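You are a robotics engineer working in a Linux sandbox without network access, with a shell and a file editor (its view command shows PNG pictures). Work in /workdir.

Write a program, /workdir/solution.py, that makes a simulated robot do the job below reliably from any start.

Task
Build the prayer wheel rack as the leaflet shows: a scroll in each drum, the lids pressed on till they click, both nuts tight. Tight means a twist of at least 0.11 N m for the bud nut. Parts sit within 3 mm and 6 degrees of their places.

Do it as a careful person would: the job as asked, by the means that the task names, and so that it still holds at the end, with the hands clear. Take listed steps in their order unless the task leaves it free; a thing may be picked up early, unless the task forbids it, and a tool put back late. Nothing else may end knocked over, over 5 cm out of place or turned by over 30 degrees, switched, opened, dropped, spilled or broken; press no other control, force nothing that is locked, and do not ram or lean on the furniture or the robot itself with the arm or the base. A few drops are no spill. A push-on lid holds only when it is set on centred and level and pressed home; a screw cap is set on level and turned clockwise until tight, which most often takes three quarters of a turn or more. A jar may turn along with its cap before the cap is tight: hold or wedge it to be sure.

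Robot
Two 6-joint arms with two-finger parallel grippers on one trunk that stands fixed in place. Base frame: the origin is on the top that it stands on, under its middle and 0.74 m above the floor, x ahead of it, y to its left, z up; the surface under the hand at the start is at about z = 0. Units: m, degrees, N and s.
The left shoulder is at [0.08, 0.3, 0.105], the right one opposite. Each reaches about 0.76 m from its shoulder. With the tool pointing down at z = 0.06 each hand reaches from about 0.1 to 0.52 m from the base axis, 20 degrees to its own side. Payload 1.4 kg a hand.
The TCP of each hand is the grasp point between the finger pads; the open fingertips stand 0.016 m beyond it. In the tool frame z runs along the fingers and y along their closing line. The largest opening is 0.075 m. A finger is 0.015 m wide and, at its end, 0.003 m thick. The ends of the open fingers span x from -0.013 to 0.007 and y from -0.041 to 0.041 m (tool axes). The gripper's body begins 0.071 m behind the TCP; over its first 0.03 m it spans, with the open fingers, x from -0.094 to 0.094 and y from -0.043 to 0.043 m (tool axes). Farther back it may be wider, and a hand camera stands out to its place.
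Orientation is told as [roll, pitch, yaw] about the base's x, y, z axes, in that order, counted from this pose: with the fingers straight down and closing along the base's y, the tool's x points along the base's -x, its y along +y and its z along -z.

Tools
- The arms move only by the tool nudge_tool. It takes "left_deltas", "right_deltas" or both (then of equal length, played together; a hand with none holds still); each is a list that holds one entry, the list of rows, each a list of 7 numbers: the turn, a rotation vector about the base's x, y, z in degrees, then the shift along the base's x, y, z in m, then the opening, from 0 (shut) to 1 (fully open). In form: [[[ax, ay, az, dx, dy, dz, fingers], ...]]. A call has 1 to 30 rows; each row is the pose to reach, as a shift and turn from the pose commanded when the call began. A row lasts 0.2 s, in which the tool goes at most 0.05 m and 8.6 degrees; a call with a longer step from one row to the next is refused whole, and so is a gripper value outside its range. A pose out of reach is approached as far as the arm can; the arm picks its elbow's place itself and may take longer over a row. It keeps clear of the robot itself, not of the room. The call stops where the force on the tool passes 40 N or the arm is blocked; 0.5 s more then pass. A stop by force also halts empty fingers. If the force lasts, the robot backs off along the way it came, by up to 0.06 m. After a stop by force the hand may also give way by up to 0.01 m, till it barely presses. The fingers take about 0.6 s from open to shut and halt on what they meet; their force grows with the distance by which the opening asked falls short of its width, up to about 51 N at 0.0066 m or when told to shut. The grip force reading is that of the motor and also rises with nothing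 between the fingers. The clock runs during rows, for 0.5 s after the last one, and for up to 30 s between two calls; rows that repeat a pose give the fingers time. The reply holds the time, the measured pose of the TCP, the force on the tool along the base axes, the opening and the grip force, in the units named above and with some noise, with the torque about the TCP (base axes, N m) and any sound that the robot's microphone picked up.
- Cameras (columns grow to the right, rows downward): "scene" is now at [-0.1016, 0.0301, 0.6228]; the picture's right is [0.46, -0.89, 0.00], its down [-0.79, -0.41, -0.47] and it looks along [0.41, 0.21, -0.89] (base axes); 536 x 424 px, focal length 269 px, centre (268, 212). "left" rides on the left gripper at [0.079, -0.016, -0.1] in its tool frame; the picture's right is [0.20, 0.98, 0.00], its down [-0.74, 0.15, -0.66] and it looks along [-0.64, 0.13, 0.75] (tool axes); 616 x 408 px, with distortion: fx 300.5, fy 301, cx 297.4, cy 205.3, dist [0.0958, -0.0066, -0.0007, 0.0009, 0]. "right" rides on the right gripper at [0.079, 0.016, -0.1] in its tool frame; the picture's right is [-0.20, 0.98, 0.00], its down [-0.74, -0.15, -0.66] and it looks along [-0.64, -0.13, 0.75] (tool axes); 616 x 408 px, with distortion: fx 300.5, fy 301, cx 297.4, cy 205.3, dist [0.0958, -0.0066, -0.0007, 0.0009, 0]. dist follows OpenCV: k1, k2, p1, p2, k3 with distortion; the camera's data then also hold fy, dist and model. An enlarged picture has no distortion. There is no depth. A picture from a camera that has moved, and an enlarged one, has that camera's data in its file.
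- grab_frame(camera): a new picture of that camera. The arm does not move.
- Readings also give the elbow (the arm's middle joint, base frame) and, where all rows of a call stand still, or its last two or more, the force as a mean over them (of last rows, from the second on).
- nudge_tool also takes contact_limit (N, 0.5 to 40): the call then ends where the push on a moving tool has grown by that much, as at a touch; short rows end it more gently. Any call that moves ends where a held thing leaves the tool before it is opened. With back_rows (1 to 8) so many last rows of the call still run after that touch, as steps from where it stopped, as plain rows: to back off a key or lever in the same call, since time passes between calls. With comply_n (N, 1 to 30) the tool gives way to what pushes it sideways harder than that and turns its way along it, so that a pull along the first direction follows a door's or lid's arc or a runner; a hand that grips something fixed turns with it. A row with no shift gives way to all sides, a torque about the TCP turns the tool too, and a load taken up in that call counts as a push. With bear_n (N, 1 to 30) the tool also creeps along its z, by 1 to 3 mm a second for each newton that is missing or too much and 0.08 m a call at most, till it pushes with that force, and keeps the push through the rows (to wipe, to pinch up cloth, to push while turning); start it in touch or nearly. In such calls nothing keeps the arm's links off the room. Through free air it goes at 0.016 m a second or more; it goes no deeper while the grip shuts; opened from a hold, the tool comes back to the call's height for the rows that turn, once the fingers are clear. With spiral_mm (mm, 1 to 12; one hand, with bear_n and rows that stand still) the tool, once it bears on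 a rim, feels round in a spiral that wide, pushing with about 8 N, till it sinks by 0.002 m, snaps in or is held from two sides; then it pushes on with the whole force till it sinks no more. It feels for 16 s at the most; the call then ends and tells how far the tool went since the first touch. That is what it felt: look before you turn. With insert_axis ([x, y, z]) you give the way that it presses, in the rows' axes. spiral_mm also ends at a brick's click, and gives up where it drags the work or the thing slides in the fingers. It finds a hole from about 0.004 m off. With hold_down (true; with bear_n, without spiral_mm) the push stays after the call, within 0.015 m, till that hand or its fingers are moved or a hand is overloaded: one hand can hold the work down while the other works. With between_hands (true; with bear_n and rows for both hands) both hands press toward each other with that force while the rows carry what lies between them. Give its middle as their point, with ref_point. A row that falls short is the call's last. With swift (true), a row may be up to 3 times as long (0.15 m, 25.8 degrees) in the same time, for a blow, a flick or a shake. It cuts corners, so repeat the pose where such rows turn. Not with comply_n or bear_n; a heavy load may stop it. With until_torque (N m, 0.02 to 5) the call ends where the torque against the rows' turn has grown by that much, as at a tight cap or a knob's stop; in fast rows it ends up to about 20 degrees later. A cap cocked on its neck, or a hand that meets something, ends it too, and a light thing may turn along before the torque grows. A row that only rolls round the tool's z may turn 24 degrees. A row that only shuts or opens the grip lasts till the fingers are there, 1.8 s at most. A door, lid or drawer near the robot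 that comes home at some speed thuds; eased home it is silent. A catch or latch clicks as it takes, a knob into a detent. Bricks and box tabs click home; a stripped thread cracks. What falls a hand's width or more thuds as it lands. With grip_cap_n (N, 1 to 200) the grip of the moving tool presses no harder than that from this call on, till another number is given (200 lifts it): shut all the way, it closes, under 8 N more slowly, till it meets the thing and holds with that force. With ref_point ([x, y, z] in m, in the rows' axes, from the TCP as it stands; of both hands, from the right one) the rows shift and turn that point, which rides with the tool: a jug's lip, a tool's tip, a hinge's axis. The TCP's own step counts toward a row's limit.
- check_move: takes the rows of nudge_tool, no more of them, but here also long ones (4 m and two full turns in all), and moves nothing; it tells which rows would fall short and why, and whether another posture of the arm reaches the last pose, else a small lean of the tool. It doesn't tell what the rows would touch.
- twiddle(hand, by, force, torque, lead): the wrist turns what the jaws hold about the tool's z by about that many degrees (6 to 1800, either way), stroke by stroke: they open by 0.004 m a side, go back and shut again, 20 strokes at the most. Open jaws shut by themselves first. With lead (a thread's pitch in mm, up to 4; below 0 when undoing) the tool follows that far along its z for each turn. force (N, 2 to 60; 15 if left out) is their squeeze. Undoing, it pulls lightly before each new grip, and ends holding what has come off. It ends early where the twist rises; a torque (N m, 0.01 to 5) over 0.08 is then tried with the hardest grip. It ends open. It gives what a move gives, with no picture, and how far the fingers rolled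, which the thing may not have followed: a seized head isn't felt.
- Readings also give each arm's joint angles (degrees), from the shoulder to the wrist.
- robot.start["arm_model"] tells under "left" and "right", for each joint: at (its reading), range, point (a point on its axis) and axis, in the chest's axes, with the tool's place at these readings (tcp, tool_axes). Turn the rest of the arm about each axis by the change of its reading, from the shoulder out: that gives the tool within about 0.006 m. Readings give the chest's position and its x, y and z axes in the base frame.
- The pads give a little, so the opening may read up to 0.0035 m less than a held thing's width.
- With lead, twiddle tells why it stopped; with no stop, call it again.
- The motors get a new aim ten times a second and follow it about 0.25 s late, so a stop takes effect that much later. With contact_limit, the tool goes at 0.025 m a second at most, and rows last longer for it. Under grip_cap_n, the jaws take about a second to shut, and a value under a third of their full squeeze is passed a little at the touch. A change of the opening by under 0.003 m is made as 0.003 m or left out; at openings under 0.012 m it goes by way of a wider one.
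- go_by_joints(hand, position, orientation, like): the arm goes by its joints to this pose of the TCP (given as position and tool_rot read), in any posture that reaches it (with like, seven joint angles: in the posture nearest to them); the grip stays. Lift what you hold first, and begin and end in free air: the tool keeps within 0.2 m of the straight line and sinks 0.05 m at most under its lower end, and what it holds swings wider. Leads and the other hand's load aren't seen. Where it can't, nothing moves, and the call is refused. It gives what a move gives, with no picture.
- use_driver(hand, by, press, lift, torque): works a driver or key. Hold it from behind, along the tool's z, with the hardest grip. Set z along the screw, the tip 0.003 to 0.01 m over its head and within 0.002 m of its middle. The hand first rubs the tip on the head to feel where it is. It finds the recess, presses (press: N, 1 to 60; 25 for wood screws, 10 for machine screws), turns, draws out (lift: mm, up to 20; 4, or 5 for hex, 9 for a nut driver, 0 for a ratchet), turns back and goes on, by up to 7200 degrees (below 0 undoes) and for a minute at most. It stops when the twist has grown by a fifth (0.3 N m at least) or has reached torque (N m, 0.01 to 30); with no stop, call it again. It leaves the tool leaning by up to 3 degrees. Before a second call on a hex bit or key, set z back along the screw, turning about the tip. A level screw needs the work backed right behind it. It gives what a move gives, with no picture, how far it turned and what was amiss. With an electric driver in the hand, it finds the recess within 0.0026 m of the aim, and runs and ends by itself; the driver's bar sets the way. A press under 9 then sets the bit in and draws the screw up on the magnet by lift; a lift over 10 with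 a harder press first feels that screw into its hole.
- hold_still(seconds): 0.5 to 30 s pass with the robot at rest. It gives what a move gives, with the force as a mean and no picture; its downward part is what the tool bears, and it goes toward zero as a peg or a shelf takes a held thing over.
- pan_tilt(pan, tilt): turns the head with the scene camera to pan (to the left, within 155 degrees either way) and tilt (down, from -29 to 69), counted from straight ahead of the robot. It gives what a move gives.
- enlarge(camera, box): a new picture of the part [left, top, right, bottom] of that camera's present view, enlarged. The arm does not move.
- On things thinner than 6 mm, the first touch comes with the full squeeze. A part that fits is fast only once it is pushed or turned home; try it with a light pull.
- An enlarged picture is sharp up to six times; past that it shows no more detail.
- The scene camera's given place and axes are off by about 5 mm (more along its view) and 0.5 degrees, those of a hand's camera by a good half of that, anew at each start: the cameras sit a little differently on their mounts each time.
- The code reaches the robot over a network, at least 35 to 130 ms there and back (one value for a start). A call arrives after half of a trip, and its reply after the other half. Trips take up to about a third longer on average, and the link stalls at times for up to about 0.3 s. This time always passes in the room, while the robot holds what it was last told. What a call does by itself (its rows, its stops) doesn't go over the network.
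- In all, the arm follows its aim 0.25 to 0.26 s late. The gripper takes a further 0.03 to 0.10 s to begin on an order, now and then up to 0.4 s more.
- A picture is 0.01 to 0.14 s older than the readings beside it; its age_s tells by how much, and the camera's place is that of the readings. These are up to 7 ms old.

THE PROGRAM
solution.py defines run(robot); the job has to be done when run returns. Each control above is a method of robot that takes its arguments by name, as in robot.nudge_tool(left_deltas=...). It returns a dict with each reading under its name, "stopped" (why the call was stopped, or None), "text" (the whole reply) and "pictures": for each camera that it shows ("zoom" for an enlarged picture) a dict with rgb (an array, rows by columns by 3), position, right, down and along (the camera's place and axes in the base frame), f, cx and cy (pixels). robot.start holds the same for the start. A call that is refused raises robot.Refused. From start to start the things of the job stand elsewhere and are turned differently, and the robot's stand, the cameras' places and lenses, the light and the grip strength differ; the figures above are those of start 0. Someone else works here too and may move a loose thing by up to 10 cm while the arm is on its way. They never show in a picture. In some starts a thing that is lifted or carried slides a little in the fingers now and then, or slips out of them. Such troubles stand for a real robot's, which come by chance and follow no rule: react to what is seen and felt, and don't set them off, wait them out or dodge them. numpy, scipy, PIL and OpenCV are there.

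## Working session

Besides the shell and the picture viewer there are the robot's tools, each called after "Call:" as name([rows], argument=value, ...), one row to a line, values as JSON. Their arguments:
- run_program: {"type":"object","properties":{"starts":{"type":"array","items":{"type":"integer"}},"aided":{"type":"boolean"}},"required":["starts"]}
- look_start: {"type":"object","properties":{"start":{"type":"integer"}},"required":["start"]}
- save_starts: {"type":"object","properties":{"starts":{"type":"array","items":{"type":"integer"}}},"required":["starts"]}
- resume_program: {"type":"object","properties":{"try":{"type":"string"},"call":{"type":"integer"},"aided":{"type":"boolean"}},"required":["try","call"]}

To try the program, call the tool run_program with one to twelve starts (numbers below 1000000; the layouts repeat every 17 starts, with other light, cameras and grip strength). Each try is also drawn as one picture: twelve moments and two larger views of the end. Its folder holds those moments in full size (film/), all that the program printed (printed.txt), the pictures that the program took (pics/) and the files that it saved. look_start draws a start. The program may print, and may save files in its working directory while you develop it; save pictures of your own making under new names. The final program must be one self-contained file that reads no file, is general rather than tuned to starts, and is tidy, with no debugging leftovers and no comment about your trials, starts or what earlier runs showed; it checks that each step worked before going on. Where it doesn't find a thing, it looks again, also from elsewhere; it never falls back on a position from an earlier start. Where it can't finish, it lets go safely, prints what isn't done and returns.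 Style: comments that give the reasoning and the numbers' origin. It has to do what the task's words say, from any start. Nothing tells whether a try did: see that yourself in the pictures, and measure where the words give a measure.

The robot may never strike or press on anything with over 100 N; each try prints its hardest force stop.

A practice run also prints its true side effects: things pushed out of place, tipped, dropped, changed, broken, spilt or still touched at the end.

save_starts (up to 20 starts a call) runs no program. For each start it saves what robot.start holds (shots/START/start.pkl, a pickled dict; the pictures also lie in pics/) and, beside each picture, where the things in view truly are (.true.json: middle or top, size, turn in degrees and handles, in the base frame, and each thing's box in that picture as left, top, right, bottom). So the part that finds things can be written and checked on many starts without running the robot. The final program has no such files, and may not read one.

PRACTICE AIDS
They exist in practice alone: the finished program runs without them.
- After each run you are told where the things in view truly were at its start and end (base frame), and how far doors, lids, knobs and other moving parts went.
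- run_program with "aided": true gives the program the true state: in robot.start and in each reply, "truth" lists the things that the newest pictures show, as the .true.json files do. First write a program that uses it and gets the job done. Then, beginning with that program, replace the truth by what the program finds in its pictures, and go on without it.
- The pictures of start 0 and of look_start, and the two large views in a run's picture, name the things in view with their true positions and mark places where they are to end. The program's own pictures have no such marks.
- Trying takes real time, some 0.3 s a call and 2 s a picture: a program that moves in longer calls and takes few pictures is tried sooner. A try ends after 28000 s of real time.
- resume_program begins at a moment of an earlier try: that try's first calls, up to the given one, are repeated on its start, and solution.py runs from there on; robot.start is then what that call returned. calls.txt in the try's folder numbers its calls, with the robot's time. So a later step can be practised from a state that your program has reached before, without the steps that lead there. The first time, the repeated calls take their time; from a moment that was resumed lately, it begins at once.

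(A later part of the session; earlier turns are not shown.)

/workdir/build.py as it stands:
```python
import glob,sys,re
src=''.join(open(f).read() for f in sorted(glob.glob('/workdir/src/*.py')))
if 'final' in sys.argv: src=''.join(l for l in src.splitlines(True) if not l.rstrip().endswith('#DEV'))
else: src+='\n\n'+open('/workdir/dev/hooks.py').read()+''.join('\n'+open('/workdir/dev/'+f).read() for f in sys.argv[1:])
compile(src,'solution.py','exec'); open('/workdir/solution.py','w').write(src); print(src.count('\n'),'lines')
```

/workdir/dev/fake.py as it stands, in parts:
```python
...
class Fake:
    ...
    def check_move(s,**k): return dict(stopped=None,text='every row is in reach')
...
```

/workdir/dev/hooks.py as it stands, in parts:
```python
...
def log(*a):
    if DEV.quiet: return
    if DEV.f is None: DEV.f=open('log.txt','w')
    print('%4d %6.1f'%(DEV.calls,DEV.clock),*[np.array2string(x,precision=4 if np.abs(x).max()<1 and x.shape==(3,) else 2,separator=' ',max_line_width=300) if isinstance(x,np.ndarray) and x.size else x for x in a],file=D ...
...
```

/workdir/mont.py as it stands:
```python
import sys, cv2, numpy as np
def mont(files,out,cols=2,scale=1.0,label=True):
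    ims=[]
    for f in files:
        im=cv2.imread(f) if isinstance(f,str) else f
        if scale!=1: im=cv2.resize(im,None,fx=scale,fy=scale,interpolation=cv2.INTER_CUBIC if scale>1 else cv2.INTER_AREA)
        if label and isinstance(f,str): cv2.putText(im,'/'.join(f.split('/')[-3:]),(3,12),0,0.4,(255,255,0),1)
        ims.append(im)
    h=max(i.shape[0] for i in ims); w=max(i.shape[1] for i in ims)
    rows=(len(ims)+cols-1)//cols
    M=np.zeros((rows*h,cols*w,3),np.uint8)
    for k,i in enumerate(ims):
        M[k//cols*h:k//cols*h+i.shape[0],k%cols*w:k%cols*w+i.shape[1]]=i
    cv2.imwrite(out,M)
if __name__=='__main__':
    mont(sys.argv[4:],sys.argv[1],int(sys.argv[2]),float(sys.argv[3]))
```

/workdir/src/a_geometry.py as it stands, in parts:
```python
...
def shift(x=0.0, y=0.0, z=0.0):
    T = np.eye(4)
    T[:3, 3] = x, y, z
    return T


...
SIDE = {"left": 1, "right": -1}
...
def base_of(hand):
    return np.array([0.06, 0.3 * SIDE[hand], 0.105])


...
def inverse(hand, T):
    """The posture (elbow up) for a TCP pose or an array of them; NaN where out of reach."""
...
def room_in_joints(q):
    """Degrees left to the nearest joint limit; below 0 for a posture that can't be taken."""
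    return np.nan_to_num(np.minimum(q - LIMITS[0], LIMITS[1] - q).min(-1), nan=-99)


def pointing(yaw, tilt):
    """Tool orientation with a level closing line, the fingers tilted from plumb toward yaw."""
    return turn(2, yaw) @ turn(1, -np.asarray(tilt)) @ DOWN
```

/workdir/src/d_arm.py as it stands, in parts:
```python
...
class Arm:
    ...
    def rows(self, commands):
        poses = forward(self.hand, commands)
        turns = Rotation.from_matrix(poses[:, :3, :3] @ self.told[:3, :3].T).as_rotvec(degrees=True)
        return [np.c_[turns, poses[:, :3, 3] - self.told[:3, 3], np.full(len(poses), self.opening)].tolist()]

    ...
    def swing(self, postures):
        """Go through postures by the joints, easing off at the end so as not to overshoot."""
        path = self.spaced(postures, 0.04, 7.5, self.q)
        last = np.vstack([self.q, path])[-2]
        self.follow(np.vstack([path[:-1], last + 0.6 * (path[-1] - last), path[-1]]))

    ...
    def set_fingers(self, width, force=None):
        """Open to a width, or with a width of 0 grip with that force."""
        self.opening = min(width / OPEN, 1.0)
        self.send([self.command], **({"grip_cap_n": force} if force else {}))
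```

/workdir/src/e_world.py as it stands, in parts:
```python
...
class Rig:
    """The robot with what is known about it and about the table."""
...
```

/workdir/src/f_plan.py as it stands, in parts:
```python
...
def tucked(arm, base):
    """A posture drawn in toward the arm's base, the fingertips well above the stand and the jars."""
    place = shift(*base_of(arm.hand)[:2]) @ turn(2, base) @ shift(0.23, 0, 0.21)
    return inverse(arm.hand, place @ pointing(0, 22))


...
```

```bash
cd /workdir; ./lg 022_start104 62 76 | cut -c1-150; ./lg 022_start105 160 170 | cut -c1-150;  ./lg 022_start106 170 183 | cut -c1-150; grep travel runs/022_start106/log.txt | tail -n 7 | cut -c1-150
```

```text
 63 70.9 follow right miss [-0. 0.18 -0.62 0.03 -0.2 -0.1 ] mm [0.46 -1.8 2.37] way [1. -1. -1. 1. -1. -1.]
 63 70.9 CHECKPOINT bush real 119
 63 70.9 PLAN bush [0.0777 -0.0892 -0. ] 0 right grasp 5 facing 10 cost 1.21 take 0.22 give 0.75 None
 64 81.0 follow right miss [0.75 0.48 -0.31 0.32 -0.08 -0.03] mm [-2.6 -0.03 -0.33] way [1. -1. 1. -1. 1. 1.]
 65 81.0 fit bush right OK share 0.83 n 81 maha 4.1 d [0.19 0.23 0.17 -4.89 2.96 3.2 ] sd [0.51 1.21 1.48] f 300 swell 0.09
 66 81.0 fit bush right OK share 0.84 n 81 maha 0.9 d [0.36 0.19 0. 0.27 -0.56 0.67] sd [0.2079 0.4906 0.6021] f 1119 swell 0.06
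 67 83.1 follow right miss [0.24 0.08 -0.03 0.19 -0.09 -0.43] mm [-0.9705 -0.8408 -0.2786] way [1. 1. 1. -1. 1. -1.]
 68 83.1 fit bush right OK share 0.82 n 81 maha 1.0 d [0.29 0.05 0.05 -0.33 1.66 0.86] sd [0.3714 0.9625 0.8204] f 300 swell -0.03
 69 83.1 fit bush right OK share 0.85 n 81 maha 4.9 d [0.13 0.23 0.05 -0.04 -0.46 -0.03] sd [0.1876 0.4838 0.412 ] f 1015 swell 0.04
 69 83.1 align bush 0 off 0.46 [0.48 0.07 0.3 0.73 1.47 0.53]
 70 84.6 follow right miss [0.01 -0.11 0.02 0.04 0.02 -0.06] mm [-0.1658 -0.1392 0.2672] way [-1. 1. 1. -1. 1. 1.]
 71 84.6 fit bush right OK share 0.79 n 60 maha 1.9 d [0.11 -0.05 -0.08 1.22 0.95 0.04] sd [0.3149 0.7575 0.5387] f 300 swell -0.02
 72 84.6 fit bush right OK share 0.84 n 55 maha 1.7 d [-0.01 0.08 -0.04 0.06 -0.54 0.17] sd [0.2087 0.4991 0.3528] f 969 swell 0.11
 72 84.6 align bush 0 off 0.69 [-0.04 -0.04 -0.08 1.47 0.26 -0.26]
 73 87.2 grip bush 0.018
 74 89.0 follow right miss [-0.32 -0.16 0.02 -0.32 0.21 0.51] mm [1.04 1.46 0.74] way [0. -1. -1. 1. 0. 0.]
 75 89.0 fit bush right BAD share 0.00 n 0 maha 0.5 d [-0.02 0.14 -0. 0.54 0.07 0.69] sd [1.29 0.55 1.29] f 300 swell 0.11
 75 89.0 fit bush right BAD share 0.00 n 0 maha 0.1 d [-0.01 -0.22 0. 0.61 0.04 0.87] sd [4.2 1.13 4.2 ] f 300 swell 0.11
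 75 89.0 fit bush right BAD share 0.00 n 0 maha 0.0 d [-0.09 -0.46 0. 0.57 0.12 0.82] sd [10.07 1.59 10.07] f 300 swell 0.11
 75 89.0 SETBACK the bush isn't seen in the fingers
 76 89.0 fit bush right BAD share 0.00 n 0 maha 0.5 d [-0.02 0.17 -0.01 0.55 0.09 0.63] sd [1.29 0.55 1.29] f 300 swell 0.11
 76 89.0 fit bush right BAD share 0.00 n 0 maha 0.1 d [-0.01 -0.12 0. 0.63 0.05 0.81] sd [4.2 1.13 4.2 ] f 300 swell 0.11
 76 89.0 fit bush right BAD share 0.00 n 0 maha 0.0 d [0. -0.56 0. 0.75 0.04 0.77] sd [10.07 1.59 10.07] f 300 swell 0.11
 160 142.7 follow right miss [0.08 0.08 -0.07 -0.14 0.03 0.14] mm [0.6823 0.7058 0.1386] way [0. 1. 1. -1. 1. 0.]
 161 142.7 fit bush right OK share 0.73 n 57 maha 0.0 d [0.01 -0.01 -0. 0.04 0.01 -0.01] sd [0.4178 0.133 0.2127] f 300 swell -0.01
 162 142.7 fit bush right OK share 0.82 n 57 maha 0.3 d [-0. -0.05 0. -0.08 -0.07 0.03] sd [0.3731 0.0836 0.1854] f 909 swell 0.09
 162 142.7 fit stand right OK share 0.74 n 138 maha 0.3 d [-0.11 0.02 0.04 0.34 -0.51 0.32] sd [0.3182 0.3464 0.3802] f 300 swell -0.17
 162 142.7 threaded bush 0 0 [-0.04 -0.17 0.17 0.57 -0.24 -9.02]
 162 142.7 ERR bush view -0.3 lat 0.8 up 0.6 dist 139 | z 0.6 true [298. -159. 113.] stand [0.297, -0.235, 0.066] -90.0
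 163 145.6 follow right miss [0.2 -0.41 0.27 -0.17 -0. -0.1 ] mm [-0.9257 0.6899 0.5645] way [0. 1. 1. -1. 0. 0.]
 163 145.6 CHECKPOINT lowered bush real 292
 165 146.6 fit stand right OK share 0.62 n 160 maha 0.7 d [0.01 -0.11 0.08 0.78 -0.06 -0.55] sd [0.2165 0.4045 0.351 ] f 300 swell -0.78
 165 146.6 fit bush right OK share 0.81 n 71 maha 0.3 d [-0.13 -0.26 0.01 0.13 -0.03 0.18] sd [0.5794 0.1161 0.3398] f 300 swell -0.07
 166 146.6 fit bush right OK share 0.86 n 71 maha 0.1 d [0.06 -0.03 0.01 0.16 0.01 -0.06] sd [0.4333 0.0758 0.2469] f 912 swell -0.05
 166 146.6 SEATED bush 76 True [76.12 -0.04 26.21]
 166 146.6 ERR bush view 0.0 lat 0.3 up -0.0 dist 142 | z -0.0 true [297. -159. 31.] stand [0.297, -0.235, 0.066] -90.0
 167 149.8 follow right miss [0.1 -0.15 0.1 -0.34 0.2 0.1 ] mm [0.4 1.25 0.55] way [0. 1. -1. 1. 0. 0.]
 167 149.8 CHECKPOINT bush real 297
 167 149.8 PLAN bush [0.4367 -0.0023 -0. ] -76 right grasp 6 facing 2 cost 1.56 take 0.23 give 0.75 None
 168 153.3 follow right miss [0.23 0.3 -0.15 0.16 0.1 0.04] mm [-1.48 1.55 -1.79] way [1. -1. 1. -1. -1. -1.]
 169 153.3 fit bush right BAD share 0.54 n 16 maha 22.5 d [-1.61 2.16 0.29 -9.73 -2.57 -22.52] sd [2.14 0.8 2.26] f 300 swell -0.03
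 169 153.3 fit bush right BAD share 0.57 n 15 maha 16.3 d [-1.19 1.57 0.2 -15.11 -4.11 -16.37] sd [3.1 1.1 3.37] f 300 swell -0.02
 169 153.3 fit bush right BAD share 0.49 n 14 maha 0.8 d [0. 0.02 0. -27.31 -23.8 0.05] sd [4.68 0.72 5.28] f 300 swell 0.00
 169 153.3 SETBACK the bush isn't seen where it was
 170 156.0 follow right miss [-0.1 -0.55 0.33 -0.49 0. 0.1 ] mm [0.89 -0.43 3.15] way [0. 1. -1. 1. 0. 0.]
 170 193.8 fit drum right OK share 0.65 n 191 maha 1.0 d [0.07 0.16 0. -0.14 0.02 -0.06] sd [0.1568 0.0872 0.0839] f 300 swell -0.57
 171 193.8 fit drum right OK share 0.56 n 193 maha 3.0 d [-0.08 -0.17 0. 0.15 -0.04 0.07] sd [0.1093 0.0507 0.0513] f 661 swell -0.21
 171 193.8 fit stand right OK share 0.86 n 54 maha 0.4 d [0.04 -0.02 0.07 0.18 0.17 -0.13] sd [0.6246 0.5952 0.8731] f 300 swell 0.07
 171 193.8 align stand 2 off 1.98 [-0.1 -0.32 0.12 1.75 0.05 0.9 ]
 172 196.0 follow right miss [0.06 -0.06 0.06 -0.16 -0.1 0.05] mm [0.3827 0.1487 0.232 ] way [-1. -1. 1. -1. -1. -1.]
 173 196.0 fit drum right OK share 0.63 n 191 maha 2.8 d [0.1 0.32 0. -0.15 0.05 -0.18] sd [0.1581 0.0882 0.084 ] f 300 swell -0.63
 174 196.0 fit drum right OK share 0.54 n 193 maha 4.0 d [-0.08 -0.2 0. 0.1 -0.01 0.14] sd [0.1099 0.0519 0.0526] f 661 swell -0.49
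 174 196.0 fit stand right OK share 0.89 n 57 maha 0.3 d [-0.11 0.06 -0.05 -0.03 -0.61 0.17] sd [0.5687 0.547 0.862 ] f 300 swell 0.07
 174 196.0 align stand 3 off 0.30 [0.05 -0.05 -0.13 -0.25 0.11 -0. ]
 174 196.0 ERR drum view -0.3 lat 0.2 up 0.4 dist 142 | z 0.5 true [414. -261. 147.] stand [0.362, -0.205, 0.066] -47.0
 174 196.0 CHECKPOINT hover drum real 338
 175 198.4 follow right miss [-0.02 0.33 -0.45 0.43 -0.07 0.05] mm [0.2254 -0.3196 0.1249] way [0. -1. 1. -1. 0. -1.]
 176 198.4 fit drum right OK share 0.61 n 192 maha 0.2 d [0.04 0.01 0. -0.09 -0.01 0.04] sd [0.1595 0.088 0.0843] f 300 swell -0.45
 177 198.4 fit drum right OK share 0.55 n 193 maha 2.1 d [-0.06 -0.14 -0. 0.17 -0.02 0.02] sd [0.1114 0.0506 0.0518] f 661 swell -0.18
 177 198.4 fit stand right OK share 0.89 n 55 maha 0.0 d [0.03 -0.01 0.03 0.16 0.11 -0.11] sd [0.628 0.5868 0.8685] f 300 swell 0.05
 177 198.4 threaded drum 0 0 [-0.24 0.06 -0.03 0.82 -0.61 -8.74]
 177 198.4 ERR drum view 0.3 lat -0.0 up -0.1 dist 142 | z -0.2 true [414. -261. 134.] stand [0.362, -0.205, 0.066] -47.0
 178 201.5 follow right miss [0. 0.24 -0.44 0.5 -0. -0.1 ] mm [0.0873 0.0827 0.4427] way [0. 1. 1. -1. 0. 0.]
 178 201.5 CHECKPOINT lowered drum real 351
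 180 202.5 fit stand right OK share 0.72 n 119 maha 1.1 d [-0.08 -0.22 -0.27 -0.15 -0.59 0.98] sd [0.2807 0.1964 0.1673] f 300 swell -0.33
 180 202.5 fit drum right BAD share 0.49 n 206 maha 1.6 d [0.06 0.29 -0.05 0.51 -0.03 -0.69] sd [0.2532 0.1063 0.1198] f 300 swell -0.37
 180 202.5 fit drum right BAD share 0.50 n 206 maha 0.3 d [0.12 0.35 -0.01 0.57 0.01 -0.75] sd [0.2735 0.1123 0.1278] f 300 swell -0.41
 180 202.5 SEATED drum -76 False [-76. 0. 35.]
 180 202.5 ERR drum view -0.5 lat -0.1 up 0.1 dist 139 | z 0.3 true [414. -261. 59.] stand [0.362, -0.205, 0.066] -47.0
 181 205.9 follow right miss [-0. 0. 0.24 -0.64 0. 0. ] mm [1.71 0.3 -0.64] way [0. 1. -1. 1. 0. 0.]
 181 205.9 CHECKPOINT drum real 357
 181 205.9 PLAN drum [0.0125 -0.1734 0. ] 76 left grasp 6 facing 25 cost 0.91 take 0.35 give 0.49 None
 182 211.2 follow right miss [0.1 -0.12 -0.12 -1.27 0.1 -0. ] mm [3.29 -4.29 2.18] way [-1. 1. -1. -1. 1. 1.]
 182 211.2 SETBACK no clear way for the left arm
 181  205.9 travel right way 4 of 16 rows 18 room 0.047 [-60.   -16.38  99.02  75.37  -0.     0.  ]
 182  211.2 travel left way 10 of 16 rows 60 room -0.015 [-101.12   30.92   70.31   51.47   19.31   40.24]
 195  217.8 travel left way 10 of 16 rows 60 room -0.014 [-101.12   30.91   70.31   51.46   19.31   40.23]
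 210  227.2 travel left way 10 of 16 rows 60 room -0.014 [-101.12   30.92   70.31   51.47   19.31   40.23]
 222  235.5 travel left way 10 of 16 rows 60 room -0.014 [-101.12   30.91   70.32   51.46   19.3    40.23]
 234  244.4 travel left way 10 of 16 rows 60 room -0.014 [-101.12   30.91   70.32   51.47   19.3    40.23]
 234  244.4 CRASH ll last): |   File "solution.py", line 1814, in run |     build(rig) |     ~~~~~^^^^^ |   File "solution.py", line 1800, in build | 
```

```bash
cd /workdir; python mont.py /tmp/m.png 2 0.55 runs/022_start104/fits/0075.jpg runs/022_start105/fits/0169.jpg runs/022_start105/fits/0755.jpg runs/022_start106/film/$(ls runs/022_start106/film | tail -n 1); ls runs/022_start106/film
```

```text
00_0s.png
01_22s.png
02_39s.png
03_58s.png
04_88s.png
05_115s.png
06_144s.png
07_187s.png
08_214s.png
09_223s.png
10_236s.png
11_245s.png
```

View /tmp/m.png

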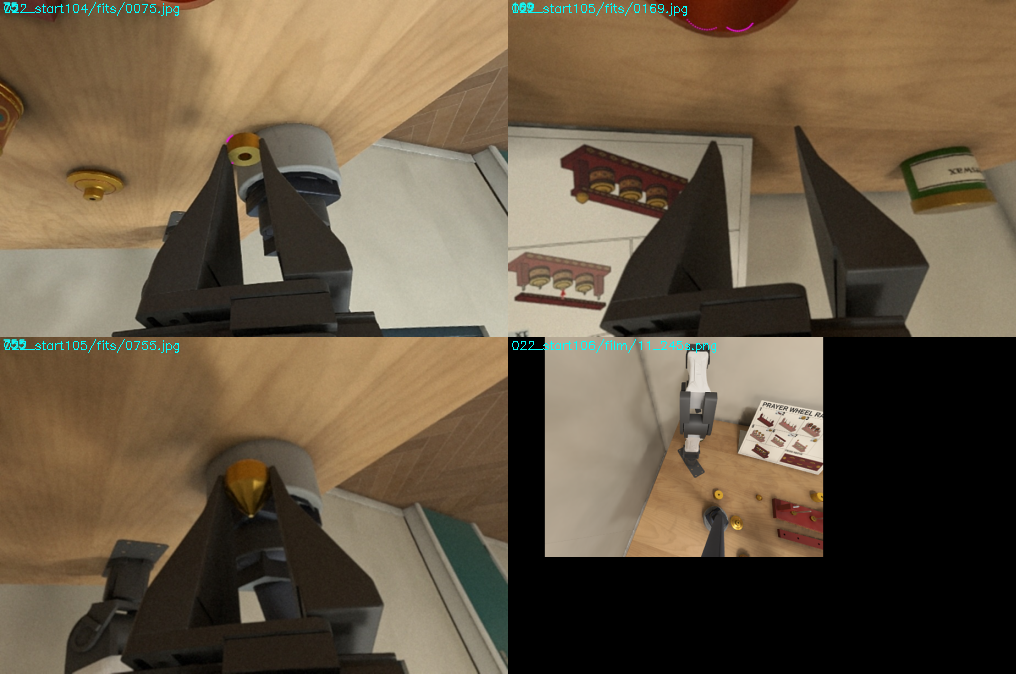

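```bash
cd /workdir; f(){ awk -v a=$2 -v b=$3 '$1>=a && $1<=b' runs/022_start$1/log.txt | grep -E "PLAN|travel|follow|SETBACK|align|put_on|TEXT|held|gauge|press|STROKE$4" | sed 's/  */ /g; s/\[ /[/g' | cut -c1-${W:-150}; }; echo 107; f 107 222 226;  f 107 296 302; echo 114; f 114 114 116; f 114 140 146; echo 108; f 108 682 697; f 108 722 737; echo 112; f 112 722 738
```

```text
107
 224 198.8 follow left miss [-0. 0.19 0.3 -0.27 0. 0. ] mm [0.27 -0.01 -2.02] way [0. 1. -1. 1. 0. 0.]
 224 198.8 PLAN bush [0.1476 0.2956 -0. ] 0 left grasp 2 facing 4 cost 5.35 take 3.45 give 0.76 None
 224 198.8 travel left way 2 of 8 rows 12 room 0.008 [19.23 -20.38 135.66 78.53 -4.84 29.41]
 225 202.8 TEXT nudge_tool left joints allow a turn about the tool's z of: [30.0, -70.0] | stops so far: 1 | stopped in row 14 (left hand): the arm wa
 225 202.8 SETBACK the left arm stopped: stopped in row 14 (left hand): the arm was blocked (arm near the robot's body); the commanded pose is now the
 226 206.2 follow left miss [-1.78 0.1 -0.66 -2.06 0.56 0.82] mm [7.57 3.27 3. ] way [1. -1. -1. 1. -1. -1.]
 298 226.6 PLAN bush [0.1476 0.2956 -0. ] 0 left grasp 2 facing 4 cost 5.35 take 3.45 give 0.76 None
 298 226.6 travel left way 4 of 8 rows 13 room 0.008 [19.31 -20.43 135.62 78.59 -4.9 29.6 ]
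 299 236.2 follow left miss [0.69 0.23 -0.52 -0.89 -0. -0.7 ] mm [5.13 3.4 -0.25] way [-1. -1. 1. -1. -1. 1.]
 302 237.5 follow left miss [0.29 -2.44 -5.51 6.82 0.07 0.02] mm [5.06 2.42 27.59] way [-1. 1. 1. -1. 0. 1.]
 302 237.5 SETBACK the left arm fell short
114
 116 123.7 follow left miss [-1.18 -2.1 -9.43 11.2 0.06 1.22] mm [2.44 -1.06 44.96] way [1. 1. 1. -1. 0. -1.]
 116 123.7 SETBACK the left arm fell short
 142 137.8 PLAN bush [0.1333 0.3719 -0. ] 76 left grasp 3 facing 8 cost 2.46 take 0.85 give 0.76 None
 142 137.8 travel left way 0 of 8 rows 8 room 0.020 [60.12 -31.89 138.02 73.01 1.28 34.31]
 143 141.8 follow left miss [-0.42 0.19 0.08 -0.31 0.12 0.79] mm [1.28 0.48 -0.78] way [0. -1. 1. -1. 1. 1.]
 146 142.9 follow left miss [-0.72 -1.4 -8.61 9.91 -0.01 1.29] mm [2.77 0.57 40.12] way [1. 1. 1. -1. 0. -1.]
 146 142.9 SETBACK the left arm fell short
108
 682 757.0 follow right miss [0.18 0. -0.19 0.55 -0.11 -0.69] mm [-1.83 -0.56 0.14] way [1. 1. 1. -1. 1. -1.]
 685 758.9 follow right miss [-0.02 -0.01 0.03 0.07 0.12 0.09] mm [-0.2773 -0.3503 -0.2521] way [1. 1. 1. -1. 0. 1.]
 687 758.9 align nut 0 off 0.22 [0.06 -0.05 0.04 -0.85 -0.17 0.17]
 688 760.8 follow right miss [0.08 -0.14 0.01 0.07 0.05 0.05] mm [-0.7062 0.0952 0.7067] way [1. 1. 1. -1. 0. 0.]
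 690 760.8 align nut 0 off 0.39 [-0.01 -0.09 0.01 -0.62 -0.59 0.01]
 692 764.3 follow right miss [-0.14 0.19 0.43 0.15 0.13 0.23] mm [-0.36 -2.69 -4.13] way [0. -1. -1. 1. 0. 0.]
 694 764.3 held nut [-0.02 -0.99 0. -0.73 0.28 1.79]
 694 764.3 put_on nut -128 facing 0 drop 0.0 cost 1.58
 694 764.3 travel right way 8 of 16 rows 12 room 0.024 [64.5 35.24 47.65 58.79 13.14 17.04]
 695 767.1 follow right miss [0.1 0.06 0.45 0.11 -0.14 0.06] mm [-0.95 -0.98 -3.57] way [-1. 1. -1. 1. 1. 1.]
 697 767.1 SETBACK a pose is out of reach
 737 786.0 SETBACK the nut can't be put on as it is held
112
 722 822.6 follow right miss [-0. -0.72 0.18 -0.17 -1. -0.3 ] mm [-2.86 -0.38 1.88] way [-1. -1. 1. -1. -1. -1.]
 722 822.6 travel left way 1 of 16 rows 33 room 0.042 [-75.56 25.41 83.8 53.3 -0.08 7.3 ]
 723 829.0 follow left miss [0.06 0.39 0.1 -0.2 -0.02 -0.1 ] mm [0.48 -0.05 -3.05] way [1. 1. -1. -1. -1. 1.]
 726 830.6 follow left miss [-0.15 0.21 -0.23 0.01 -0.07 0.04] mm [-1.03 -1.23 -0.3 ] way [-1. 1. 1. -1. 0. 1.]
 728 830.6 align nut 0 off 0.57 [-0.02 -0.02 -0.07 -1.35 1.5 1.32]
 729 832.6 follow left miss [-0.06 -0.13 0.06 -0.22 -0.04 0.05] mm [-0.4044 -0.923 0.7731] way [-1. 1. 1. -1. 0. 0.]
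 731 832.6 align nut 0 off 1.27 [0.41 0.05 0.02 0.52 0.55 -2.41]
 732 834.5 follow left miss [-0.07 -0.23 0.35 -0.53 -0.03 0.06] mm [-0.4478 -0.7642 0.2158] way [-1. 1. 1. -1. -1. 1.]
 734 834.5 align nut 1 off 0.61 [0.4 0.1 0.04 1.11 0.6 -0.05]
 736 837.8 follow left miss [-0. 0.21 0.04 0.07 -0.2 0. ] mm [-0.71 0.41 -1.66] way [0. -1. -1. 1. 0. 0.]
 738 837.8 held nut [-0.33 -4.4 0. -1.47 -0.41 2.21]
 738 837.8 SETBACK the nut can't be put on as it is held
```

```bash
cd /workdir; cat > fl <<'EOF'
#!/bin/bash
# fl RUNDIR from to [extra include] : motion log
awk -v a=$2 -v b=$3 '$1>=a && $1<=b' /workdir/runs/$1/log.txt | grep -E "PLAN|travel|follow|SETBACK|align|put_on|TEXT|held|gauge|press|STROKE${4:+|$4}" | sed 's/  */ /g; s/\[ /[/g; s/ stand \[.*//' | cut -c1-${W:-150}
EOF
chmod +x fl; echo 111; ./fl 022_start111 105 121 | tail -n 8; ./fl 022_start111 296 324 | head -n 16;  echo 115; ./fl 022_start115 152 180 | head -n 20; ./fl 022_start115 672 696 "threaded|ERR"
```

```text
111
 111 116.6 follow left miss [-0.1 -0.11 -0.08 0.1 0.1 0.1 ] mm [0.02 -0.44 1.01] way [0. 1. 1. -1. 0. 0.]
 115 120.7 follow left miss [-0. 0.28 0.32 -0.4 0. -0.1 ] mm [0.64 -0.2 -2.92] way [0. 1. -1. 1. 0. 0.]
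 115 120.7 PLAN bush [0.2052 -0.2998 -0. ] 0 left grasp 7 facing 22 cost 1.52 take 0.42 give 0.81 None
 115 120.7 travel left way 8 of 16 rows 28 room 0.044 [-74.21 61.4 28.71 51.39 -13.3 -18.22]
 116 126.8 follow left miss [-0.29 -0.8 1.49 -0.99 0.5 0.22] mm [-1.74 -0.45 0.75] way [-1. 1. -1. -1. -1. -1.]
 119 128.8 follow left miss [0.16 0.1 -0.3 0.51 0.04 -0.31] mm [1.75 1.25 -0.14] way [1. -1. 1. -1. -1. 0.]
 121 128.8 align bush 0 off 13.45 [-0.45 0.14 0.27 40.81 -34.99 1.97]
 121 128.8 SETBACK a pose is out of reach
 296 278.8 align stand 4 off 2.50 [-0.2 -0.26 0.2 1.1 0.47 -6.32]
 297 280.8 follow left miss [-0.06 0.47 -1.77 1.72 0.14 0.05] mm [-0.18 0.29 5.88] way [-1. -1. 1. -1. -1. 1.]
 299 280.8 align stand 5 off 1.98 [-0.33 -0.38 -0.03 0.42 -0.26 -5.6 ]
 300 283.1 follow left miss [-0.07 0.45 -2.2 2.32 -0. 0.08] mm [-1. 0.25 7.77] way [0. -1. 1. -1. 0. 0.]
 303 284.4 follow left miss [-0.1 0.09 -3.49 2.46 -0.01 0.09] mm [1.37 -1.52 15.85] way [0. 0. -1. 1. 0. 0.]
 306 286.4 follow left miss [0.01 0.56 -2.4 2.14 0.04 -0.1 ] mm [0.42 -0.02 8.5 ] way [-1. -1. 1. -1. -1. 1.]
 308 286.4 align stand 0 off 2.71 [-0.31 -0.19 0.13 -0.25 0.2 -8.02]
 309 288.4 follow left miss [0.28 0.63 -2.27 1.99 -0.16 -0.06] mm [0.97 0.31 7.75] way [-1. -1. 1. -1. -1. 1.]
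 311 288.4 align stand 1 off 3.07 [-0.08 -0.37 -0.24 -1.17 -0.46 -8.18]
 312 290.3 follow left miss [-0.34 0.58 -2.4 1.99 0.03 0.14] mm [-0.28 -1.63 8.57] way [-1. -1. 1. -1. -1. 1.]
 314 290.3 align stand 2 off 3.18 [-0.15 -0.3 0.17 0.44 1.28 -8.39]
 315 292.2 follow left miss [0.02 0.54 -2.33 2.08 0.2 0.13] mm [0.52 0.37 8.17] way [-1. -1. 1. -1. -1. 1.]
 317 292.2 align stand 3 off 3.00 [-0.19 -0.12 -0.1 -0.61 0.04 -8.75]
 318 294.1 follow left miss [0.39 0.52 -2.42 2.07 -0.18 -0.12] mm [1.39 0.57 8.91] way [-1. -1. 1. -1. -1. 1.]
 320 294.1 align stand 4 off 3.46 [0.04 -0.14 -0.26 -1.47 -0.65 -8.91]
 321 296.1 follow left miss [0.02 0.38 -2.38 2.03 0.04 -0.01] mm [0.54 -0.14 9.19] way [-1. -1. 1. -1. -1. 1.]
115
 155 153.3 follow right miss [-0.1 -0.23 0.25 -0.63 -0.1 0.2 ] mm [1.15 -0.92 0.06] way [0. 1. -1. 1. 0. 0.]
 155 153.3 PLAN bush [0.1772 -0.1566 -0. ] 0 right grasp 5 facing 0 cost 1.82 take 0.66 give 0.98 None
 155 153.3 travel right way 10 of 16 rows 18 room 0.033 [58.5 -24.11 132.86 59.33 -20.6 -56.2 ]
 156 158.0 follow right miss [0.5 0.01 -0.16 0.07 0.5 -0.4 ] mm [-2.32 2.48 0.49] way [1. -1. 1. -1. 1. -1.]
 159 160.2 follow right miss [-0.24 -0.33 0.19 -0.34 0.16 -0.18] mm [0.6533 0.5432 0.1778] way [-1. 1. 1. -1. -1. 1.]
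 161 160.2 align bush 0 off 0.37 [-0.51 0.14 0.31 0.08 -1.24 -0.08]
 162 162.0 follow right miss [0.1 -0.85 -0.75 0.43 -1.62 -0.35] mm [5.63 0.95 6.54] way [0. 1. 1. -1. 0. 1.]
 164 162.0 align bush 0 off 4.44 [-0.08 2.06 0.56 -6.25 0.3 -6.48]
 165 164.2 follow right miss [0.31 -1.01 -0.7 0.81 -1.49 -0.43] mm [3.87 0.27 6.5 ] way [-1. 1. 1. -1. 1. 1.]
 167 164.2 align bush 1 off 3.77 [0.01 1.72 0.4 -4.3 0.49 -6.19]
 168 166.2 follow right miss [0.46 -0.83 -0.68 1.21 -1.57 -0.68] mm [2.63 -1.11 5.67] way [-1. 1. 1. -1. 1. 1.]
 170 166.2 align bush 2 off 3.36 [0.25 1.56 0.51 -3.3 0.82 -5.73]
 171 168.2 follow right miss [0.17 -0.63 -0.93 1.15 -1.72 -0.32] mm [4.46 -1.05 6.33] way [-1. 1. 1. -1. 1. 1.]
 173 168.2 align bush 3 off 3.90 [0.46 1.68 0.44 -4.75 1.16 -6.14]
 174 170.2 follow right miss [0.03 -0.53 -0.93 0.86 -1.88 -0.15] mm [5.78 -0.8 6.26] way [-1. 1. 1. -1. 1. 1.]
 176 170.2 align bush 4 off 4.31 [0.45 1.88 0.47 -6.15 1.15 -6.17]
 177 172.3 follow right miss [0.22 -0.48 -0.83 1.02 -2. -0.23] mm [4.93 -1.64 5.64] way [-1. 1. 1. -1. 1. 1.]
 179 172.3 align bush 5 off 4.09 [0.64 1.91 0.38 -5.7 1.27 -5.89]
 180 174.3 follow right miss [0.25 -0.58 -0.83 0.89 -2.16 -0.05] mm [5.58 -1.39 6.05] way [-1. 1. 1. -1. 1. 1.]
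 180 174.3 SETBACK the right hand doesn't come to rest at the bush
 673 613.7 follow right miss [0.1 0.05 -0.57 0.22 -0.1 -0.1 ] mm [1.13 -0.56 2.81] way [0. 1. -1. 1. 0. 0.]
 675 613.7 held lid [0.27 0.17 -0. -2.4 -0.05 -1.01]
 675 613.7 put_on lid -76 facing 23 drop 0.0 cost 0.57
 675 613.7 travel right way 2 of 16 rows 25 room 0.023 [-35.42 -37.21 122.83 61.55 21.92 34.72]
 676 618.7 follow right miss [0.32 -0.09 0.37 -0.15 -0.12 0.08] mm [-0.04 0.9 -1.7 ] way [1. -1. 1. -1. 1. 1.]
 679 621.2 follow right miss [-0. -0.05 0.35 -0.32 0.13 0.42] mm [0.36 -0.1 -1.33] way [1. -1. 1. -1. 1. 1.]
 681 621.2 align stand 0 off 0.54 [-0.08 -0.16 -0.39 0.15 0.1 1.47]
 681 621.2 ERR lid view 0.6 lat -0.1 up -0.1 dist 139 | z -0.3 true [253. -377. 135.]
 682 623.6 follow right miss [-0.2 -0.1 0.06 -0.04 0.29 0.36] mm [0.0698 -0.1355 0.2383] way [1. -1. 1. -1. -1. -1.]
 684 623.6 threaded lid 0 0 [-0.24 -0.06 0.51 0.2 0.2 -9.06]
 684 623.6 ERR lid view -0.1 lat 0.2 up -0.0 dist 139 | z 0.0 true [254. -377. 122.]
 685 625.9 follow right miss [-0.1 -0.23 -0.09 0.03 -0. -0. ] mm [0.01 -0.43 1.26] way [0. -1. 1. -1. 0. 0.]
 686 627.1 press 8 [-1.1, -1.4, 9.6] 
 687 627.9 press 14 [-1.1, -2.3, 9.6] 
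 688 628.8 press 20 [-0.6, -1.5, 8.2] 
 689 629.6 press 26 [-0.8, -1.5, 9.0] 
 690 630.4 press 32 [-0.3, -1.0, 9.0] 
 691 632.1 SETBACK the lid didn't click
 694 635.8 follow right miss [0.3 6.45 5.52 -33.38 -1.2 0.2 ] mm [71.35 -49.38 31.48] way [0. 1. -1. 1. 0. 0.]
 694 635.8 travel right way 8 of 16 rows 11 room 0.063 [-60. -16.38 99.02 75.37 -0. 0. ]
 695 639.9 follow right miss [19.1 0.78 -3.12 -15.57 -18. -7.1 ] mm [79.12 -30.07 42.36] way [-1. 1. -1. 1. -1. -1.]
 695 639.9 SETBACK the right arm fell short
```

```bash
cd /workdir; grep -E "travel left" runs/022_start111/log.txt | awk '$1>280 && $1<296' | cut -c1-140; cat > dev/x_probe.py <<'EOF'
def run(robot):
    rig=Rig(robot); arm=rig.arms[0]
    def ask(tag,Q):
        t0=_time.time()
        r=robot.check_move(left_deltas=arm.rows(np.array(Q,float)))
        log(tag,'%.2f'%(_time.time()-t0),{k:v for k,v in r.items() if k not in('text',)} if tag=='a' else '',r['text'])
    t=lambda b: tucked(arm,b)
    a=np.array([19.23,-20.38,135.66,78.53,-4.84,29.41]); 
    ask('a',np.vstack([t(0),np.linspace(t(19),a,6),np.linspace(a,a+[0,0,20,-20,0,0],6)]))
    b=np.array([35.42,-37.21,122.83,61.55,-21.92,-34.72])
    ask('b',np.vstack([t(0),np.linspace(t(35),b,6),np.linspace(b,b+[0,0,30,-20,0,0],12),t(0)]))
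    ask('c',np.vstack([t(0),b+[0,0,30,-20,0,0],t(0),b+[0,0,15,-10,0,0],t(0),b,t(0)]))
    ask('d',np.vstack([t(0),t(-50),t(-80),t(-100),t(-120),[-101.12,30.92,70.31,51.47,19.31,40.24]]))
EOF
python build.py x_probe.py
```

```text
1898 lines
```

Call:
run_program(starts=[1])

```text
start 1: the program ran to its end; ended at 1 s after 4 calls; force stops 0; side effects: none; picture: runs/023_start1/film.png
truly, at the start (base frame, m): wheel stand middle [0.276, 0.07, 0.066], turned -90.0 degrees; wheel drum middle [0.201, 0.335, 0.024], turned -49.0 degrees; paper scroll middle [0.401, 0.543, 0.019], turned 147.0 degrees; bearing bush middle [0.118, 0.113, 0.005], turned 10.0 degrees; wheel drum middle [0.11, 0.483, 0.024], turned 135.0 degrees; paper scroll middle [0.273, -0.276, 0.019], turned 119.0 degrees; bearing bush middle [0.126, -0.015, 0.005], turned -129.0 degrees; wheel drum middle [0.198, -0.161, 0.024], turned 4.0 degrees; paper scroll middle [0.202, -0.349, 0.019], turned 65.0 degrees; top rail middle [0.195, 0.059, 0.008], turned -89.0 degrees; drum lid middle [0.375, 0.128, 0.013], turned -180.0 degrees; drum lid middle [0.334, -0.166, 0.013], turned -34.0 degrees; drum lid middle [0.517, -0.254, 0.013], turned -170.0 degrees; bud nut middle [0.408, 0.439, 0.014], turned -23.0 degrees; bud nut middle [0.403, -0.193, 0.014], turned -98.0 degrees; lid middle [0.545, -0.53, 0.104], turned -90.0 degrees
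truly, at the end (base frame, m): wheel stand middle [0.276, 0.07, 0.066], turned -90.0 degrees; wheel drum middle [0.201, 0.335, 0.024], turned -49.0 degrees; paper scroll middle [0.401, 0.543, 0.019], turned 147.0 degrees; bearing bush middle [0.118, 0.113, 0.005], turned 10.0 degrees; wheel drum middle [0.11, 0.483, 0.024], turned 135.0 degrees; paper scroll middle [0.273, -0.276, 0.019], turned 119.0 degrees; bearing bush middle [0.126, -0.015, 0.005], turned -129.0 degrees; wheel drum middle [0.198, -0.161, 0.024], turned 4.0 degrees; paper scroll middle [0.202, -0.349, 0.019], turned 65.0 degrees; top rail middle [0.195, 0.059, 0.008], turned -89.0 degrees; drum lid middle [0.375, 0.128, 0.013], turned -180.0 degrees; drum lid middle [0.334, -0.166, 0.013], turned -34.0 degrees; drum lid middle [0.517, -0.254, 0.013], turned -170.0 degrees; bud nut middle [0.408, 0.439, 0.014], turned -23.0 degrees; bud nut middle [0.403, -0.193, 0.014], turned -98.0 degrees; lid middle [0.545, -0.53, 0.104], turned -90.0 degrees
```

```bash
cd /workdir; cut -c1-1500 runs/023_start1/log.txt;  grep -E "travel left" runs/022_start111/log.txt | awk '$1>260 && $1<300' | cut -c1-140
```

```text
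   0    0.0 a 0.19 {'stopped': None, 'left hand would fall short': "row 7, 8, 9, 10, 11, 12, 13 (row 7: the arm would meet the robot's body; short by 0.015 m and 4.0 degrees; no clear posture reaches the last pose from here)", 'pictures': {}} left hand would fall short: row 7, 8, 9, 10, 11, 12, 13 (row 7: the arm would meet the robot's body; short by 0.015 m and 4.0 degrees; no clear posture reaches the last pose from here)
   0    0.0 b 0.21  left hand would fall short: row 16, 17, 18, 19, 20 (row 16: the arm would meet the robot's body; short by 0.004 m and 0.0 degrees; another posture of the arm reaches the last pose)
   0    0.0 c 0.19  left hand would fall short: row 2, 3 (row 2: the arm would meet the robot's body; short by 0.068 m and 3.0 degrees; another posture of the arm reaches the last pose)
   0    0.0 d 0.19  left hand would fall short: row 6 (row 6: the arm would meet the robot's body; short by 0.281 m and 60.0 degrees; another posture of the arm reaches the last pose)
 277  260.1 travel left way 4 of 16 rows 31 room 0.023 [-34.   -17.63 110.8   65.09 -18.81 -42.88]
```

```bash
cd /workdir; ./fl 022_start111 270 292 "ERR|threaded"; ls runs/022_start111/film runs/022_start115/film | tr '\n' ' '; ls runs/022_start111/fits | grep jpg | awk -F. '$1>300 && $1<312' | tr '\n' ' '; ls runs/022_start115/fits | grep jpg | awk -F. '($1>162 && $1<170) || ($1>680 && $1<700)' | tr '\n' ' '
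```

```text
 270 253.9 align bush 4 off 2.26 [0.45 0.24 0.26 -1.37 0.91 -4.23]
 271 255.7 follow left miss [-0.14 0.3 -1.1 1.7 -0.05 0.23] mm [0.98 -1.44 3.29] way [1. 1. 1. -1. 1. -1.]
 273 255.7 align bush 5 off 1.91 [0.8 0.34 -0.02 -1.24 1.6 -3.24]
 275 260.1 follow left miss [0.2 0.17 -2.37 2. 0.3 -0.4 ] mm [-1.69 -0.01 10.54] way [0. -1. -1. 1. 0. 0.]
 277 260.1 held bush [0.22 -1.48 0. 3.8 -0.22 -2.26]
 277 260.1 put_on bush -76 facing 22 drop 0.0 cost 1.14
 277 260.1 travel left way 4 of 16 rows 31 room 0.023 [-34. -17.63 110.8 65.09 -18.81 -42.88]
 279 268.7 follow left miss [0.8 1.53 -2.5 2.11 -0.29 -0.92] mm [3.4 1.49 5.22] way [-1. -1. 1. -1. -1. -1.]
 282 270.9 follow left miss [0.42 1.11 -2.1 1.99 -0.15 -0.93] mm [1.88 1.04 4.95] way [-1. -1. 1. -1. -1. -1.]
 284 270.9 align stand 0 off 3.18 [-0.28 -0.33 0.34 -2.12 -1.19 -4.96]
 285 272.9 follow left miss [0.18 0.63 -1.91 1.63 -0.16 -0.44] mm [1.12 -0.12 6.2 ] way [-1. -1. 1. -1. -1. 1.]
 287 272.9 align stand 1 off 2.30 [-0.08 -0.1 0.43 -0.9 0.19 -6.17]
 288 274.9 follow left miss [0.05 0.48 -1.86 1.6 -0.09 -0.38] mm [0.67 -0.27 6.51] way [-1. -1. 1. -1. -1. 1.]
 290 274.9 align stand 2 off 2.26 [-0.04 -0.04 0.34 -0.38 0.46 -6.47]
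 291 276.8 follow left miss [0.3 0.82 -1.79 1.55 -0.01 -0.35] mm [1.73 0.59 4.81] way [-1. -1. 1. -1. -1. 1.]
runs/022_start111/film: 00_0s.png 01_27s.png 02_73s.png 03_118s.png 04_157s.png 05_196s.png 06_305s.png 07_342s.png 08_389s.png 09_419s.png 10_454s.png 11_510s.png  runs/022_start115/film: 00_0s.png 01_41s.png 02_71s.png 03_127s.png 04_189s.png 05_265s.png 06_341s.png 07_475s.png 08_588s.png 09_657s.png 10_683s.png 11_717s.png 0301.jpg 0302.jpg 0304.jpg 0305.jpg 0307.jpg 0308.jpg 0310.jpg 0311.jpg 0163.jpg 0164.jpg 0166.jpg 0167.jpg 0169.jpg 0681.jpg 0683.jpg 0684.jpg 0692.jpg 0693.jpg 0696.jpg 0697.jpg 
```

View /workdir/runs/022_start111/film.png

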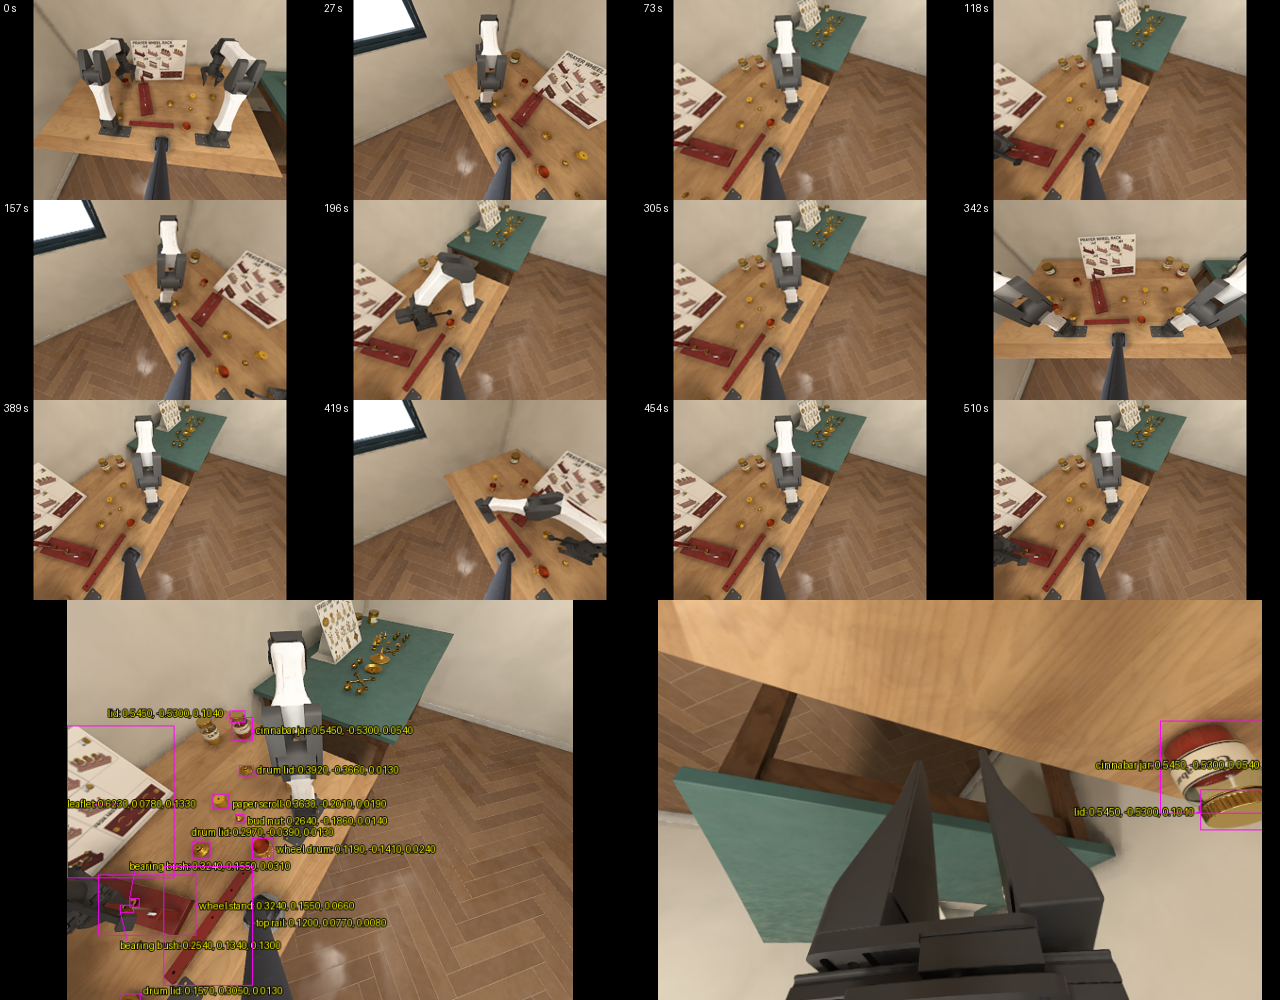

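```bash
cd /workdir; cat > dev/x_probe.py <<'EOF'
def run(robot):
    import re
    rig=Rig(robot); rng=np.random.default_rng(int(robot.start['left_position'][0]*1e4)); out=[]
    for arm in rig.arms:
        arm.swing([tucked(arm,arm.q[0]),tucked(arm,60*SIDE[arm.hand])])
    for arm in rig.arms:
        arm.swing([tucked(arm,0)]); n=0
        while n<700:
            if n%50==0: arm.set_fingers(rng.choice([0.02,0.045,0.075]))
            mode=rng.random()
            if mode<0.65: a=rng.uniform(-125,125); r=rng.uniform(0.0,0.22); p=base_of(arm.hand)[:2]+r*np.array([np.cos(np.radians(a)),np.sin(np.radians(a))])
            else: p=rng.uniform([-0.06,-0.2],[0.16,0.2])
            T=shift(*p,rng.choice([0.015,0.015,0.04,0.09,0.13]))@pointing(rng.uniform(0,360),rng.uniform(-36,55))
            if mode<0.65:
                q=inverse(arm.hand,T); 
                if room_in_joints(q)<1 or abs(q[4])>50: continue
                far=inverse(arm.hand,shift(*0.12*np.array([np.cos(np.radians(q[0])),np.sin(np.radians(q[0])),0.5]))@T)
            else:
                q=inverse(arm.hand,T)
                if room_in_joints(q)<1 or abs(q[4])>50: continue
                far=q+[SIDE[arm.hand]*(-85-0*q[0])*0,0,0,0,0,0]; far=far.copy(); far[0]=SIDE[arm.hand]*max(SIDE[arm.hand]*q[0]+35,-65)
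            if room_in_joints(far)<1 or abs(far[0])>125: continue
            Q=np.vstack([np.linspace(tucked(arm,0),tucked(arm,far[0]),3)[1:],np.linspace(tucked(arm,far[0]),far,4)[1:],np.linspace(far,q,26)[1:]])
            try: r=robot.check_move(**{arm.hand+'_deltas':arm.rows(Q)})
            except robot.Refused as e: log('refused',e); continue
            out.append((arm.hand,arm.width,Q,r['text'])); n+=1
        arm.swing([tucked(arm,60*SIDE[arm.hand])])
        _pk.dump(out,open('probe.pkl','wb'))
EOF
python build.py x_probe.py
```

```text
1913 lines
```

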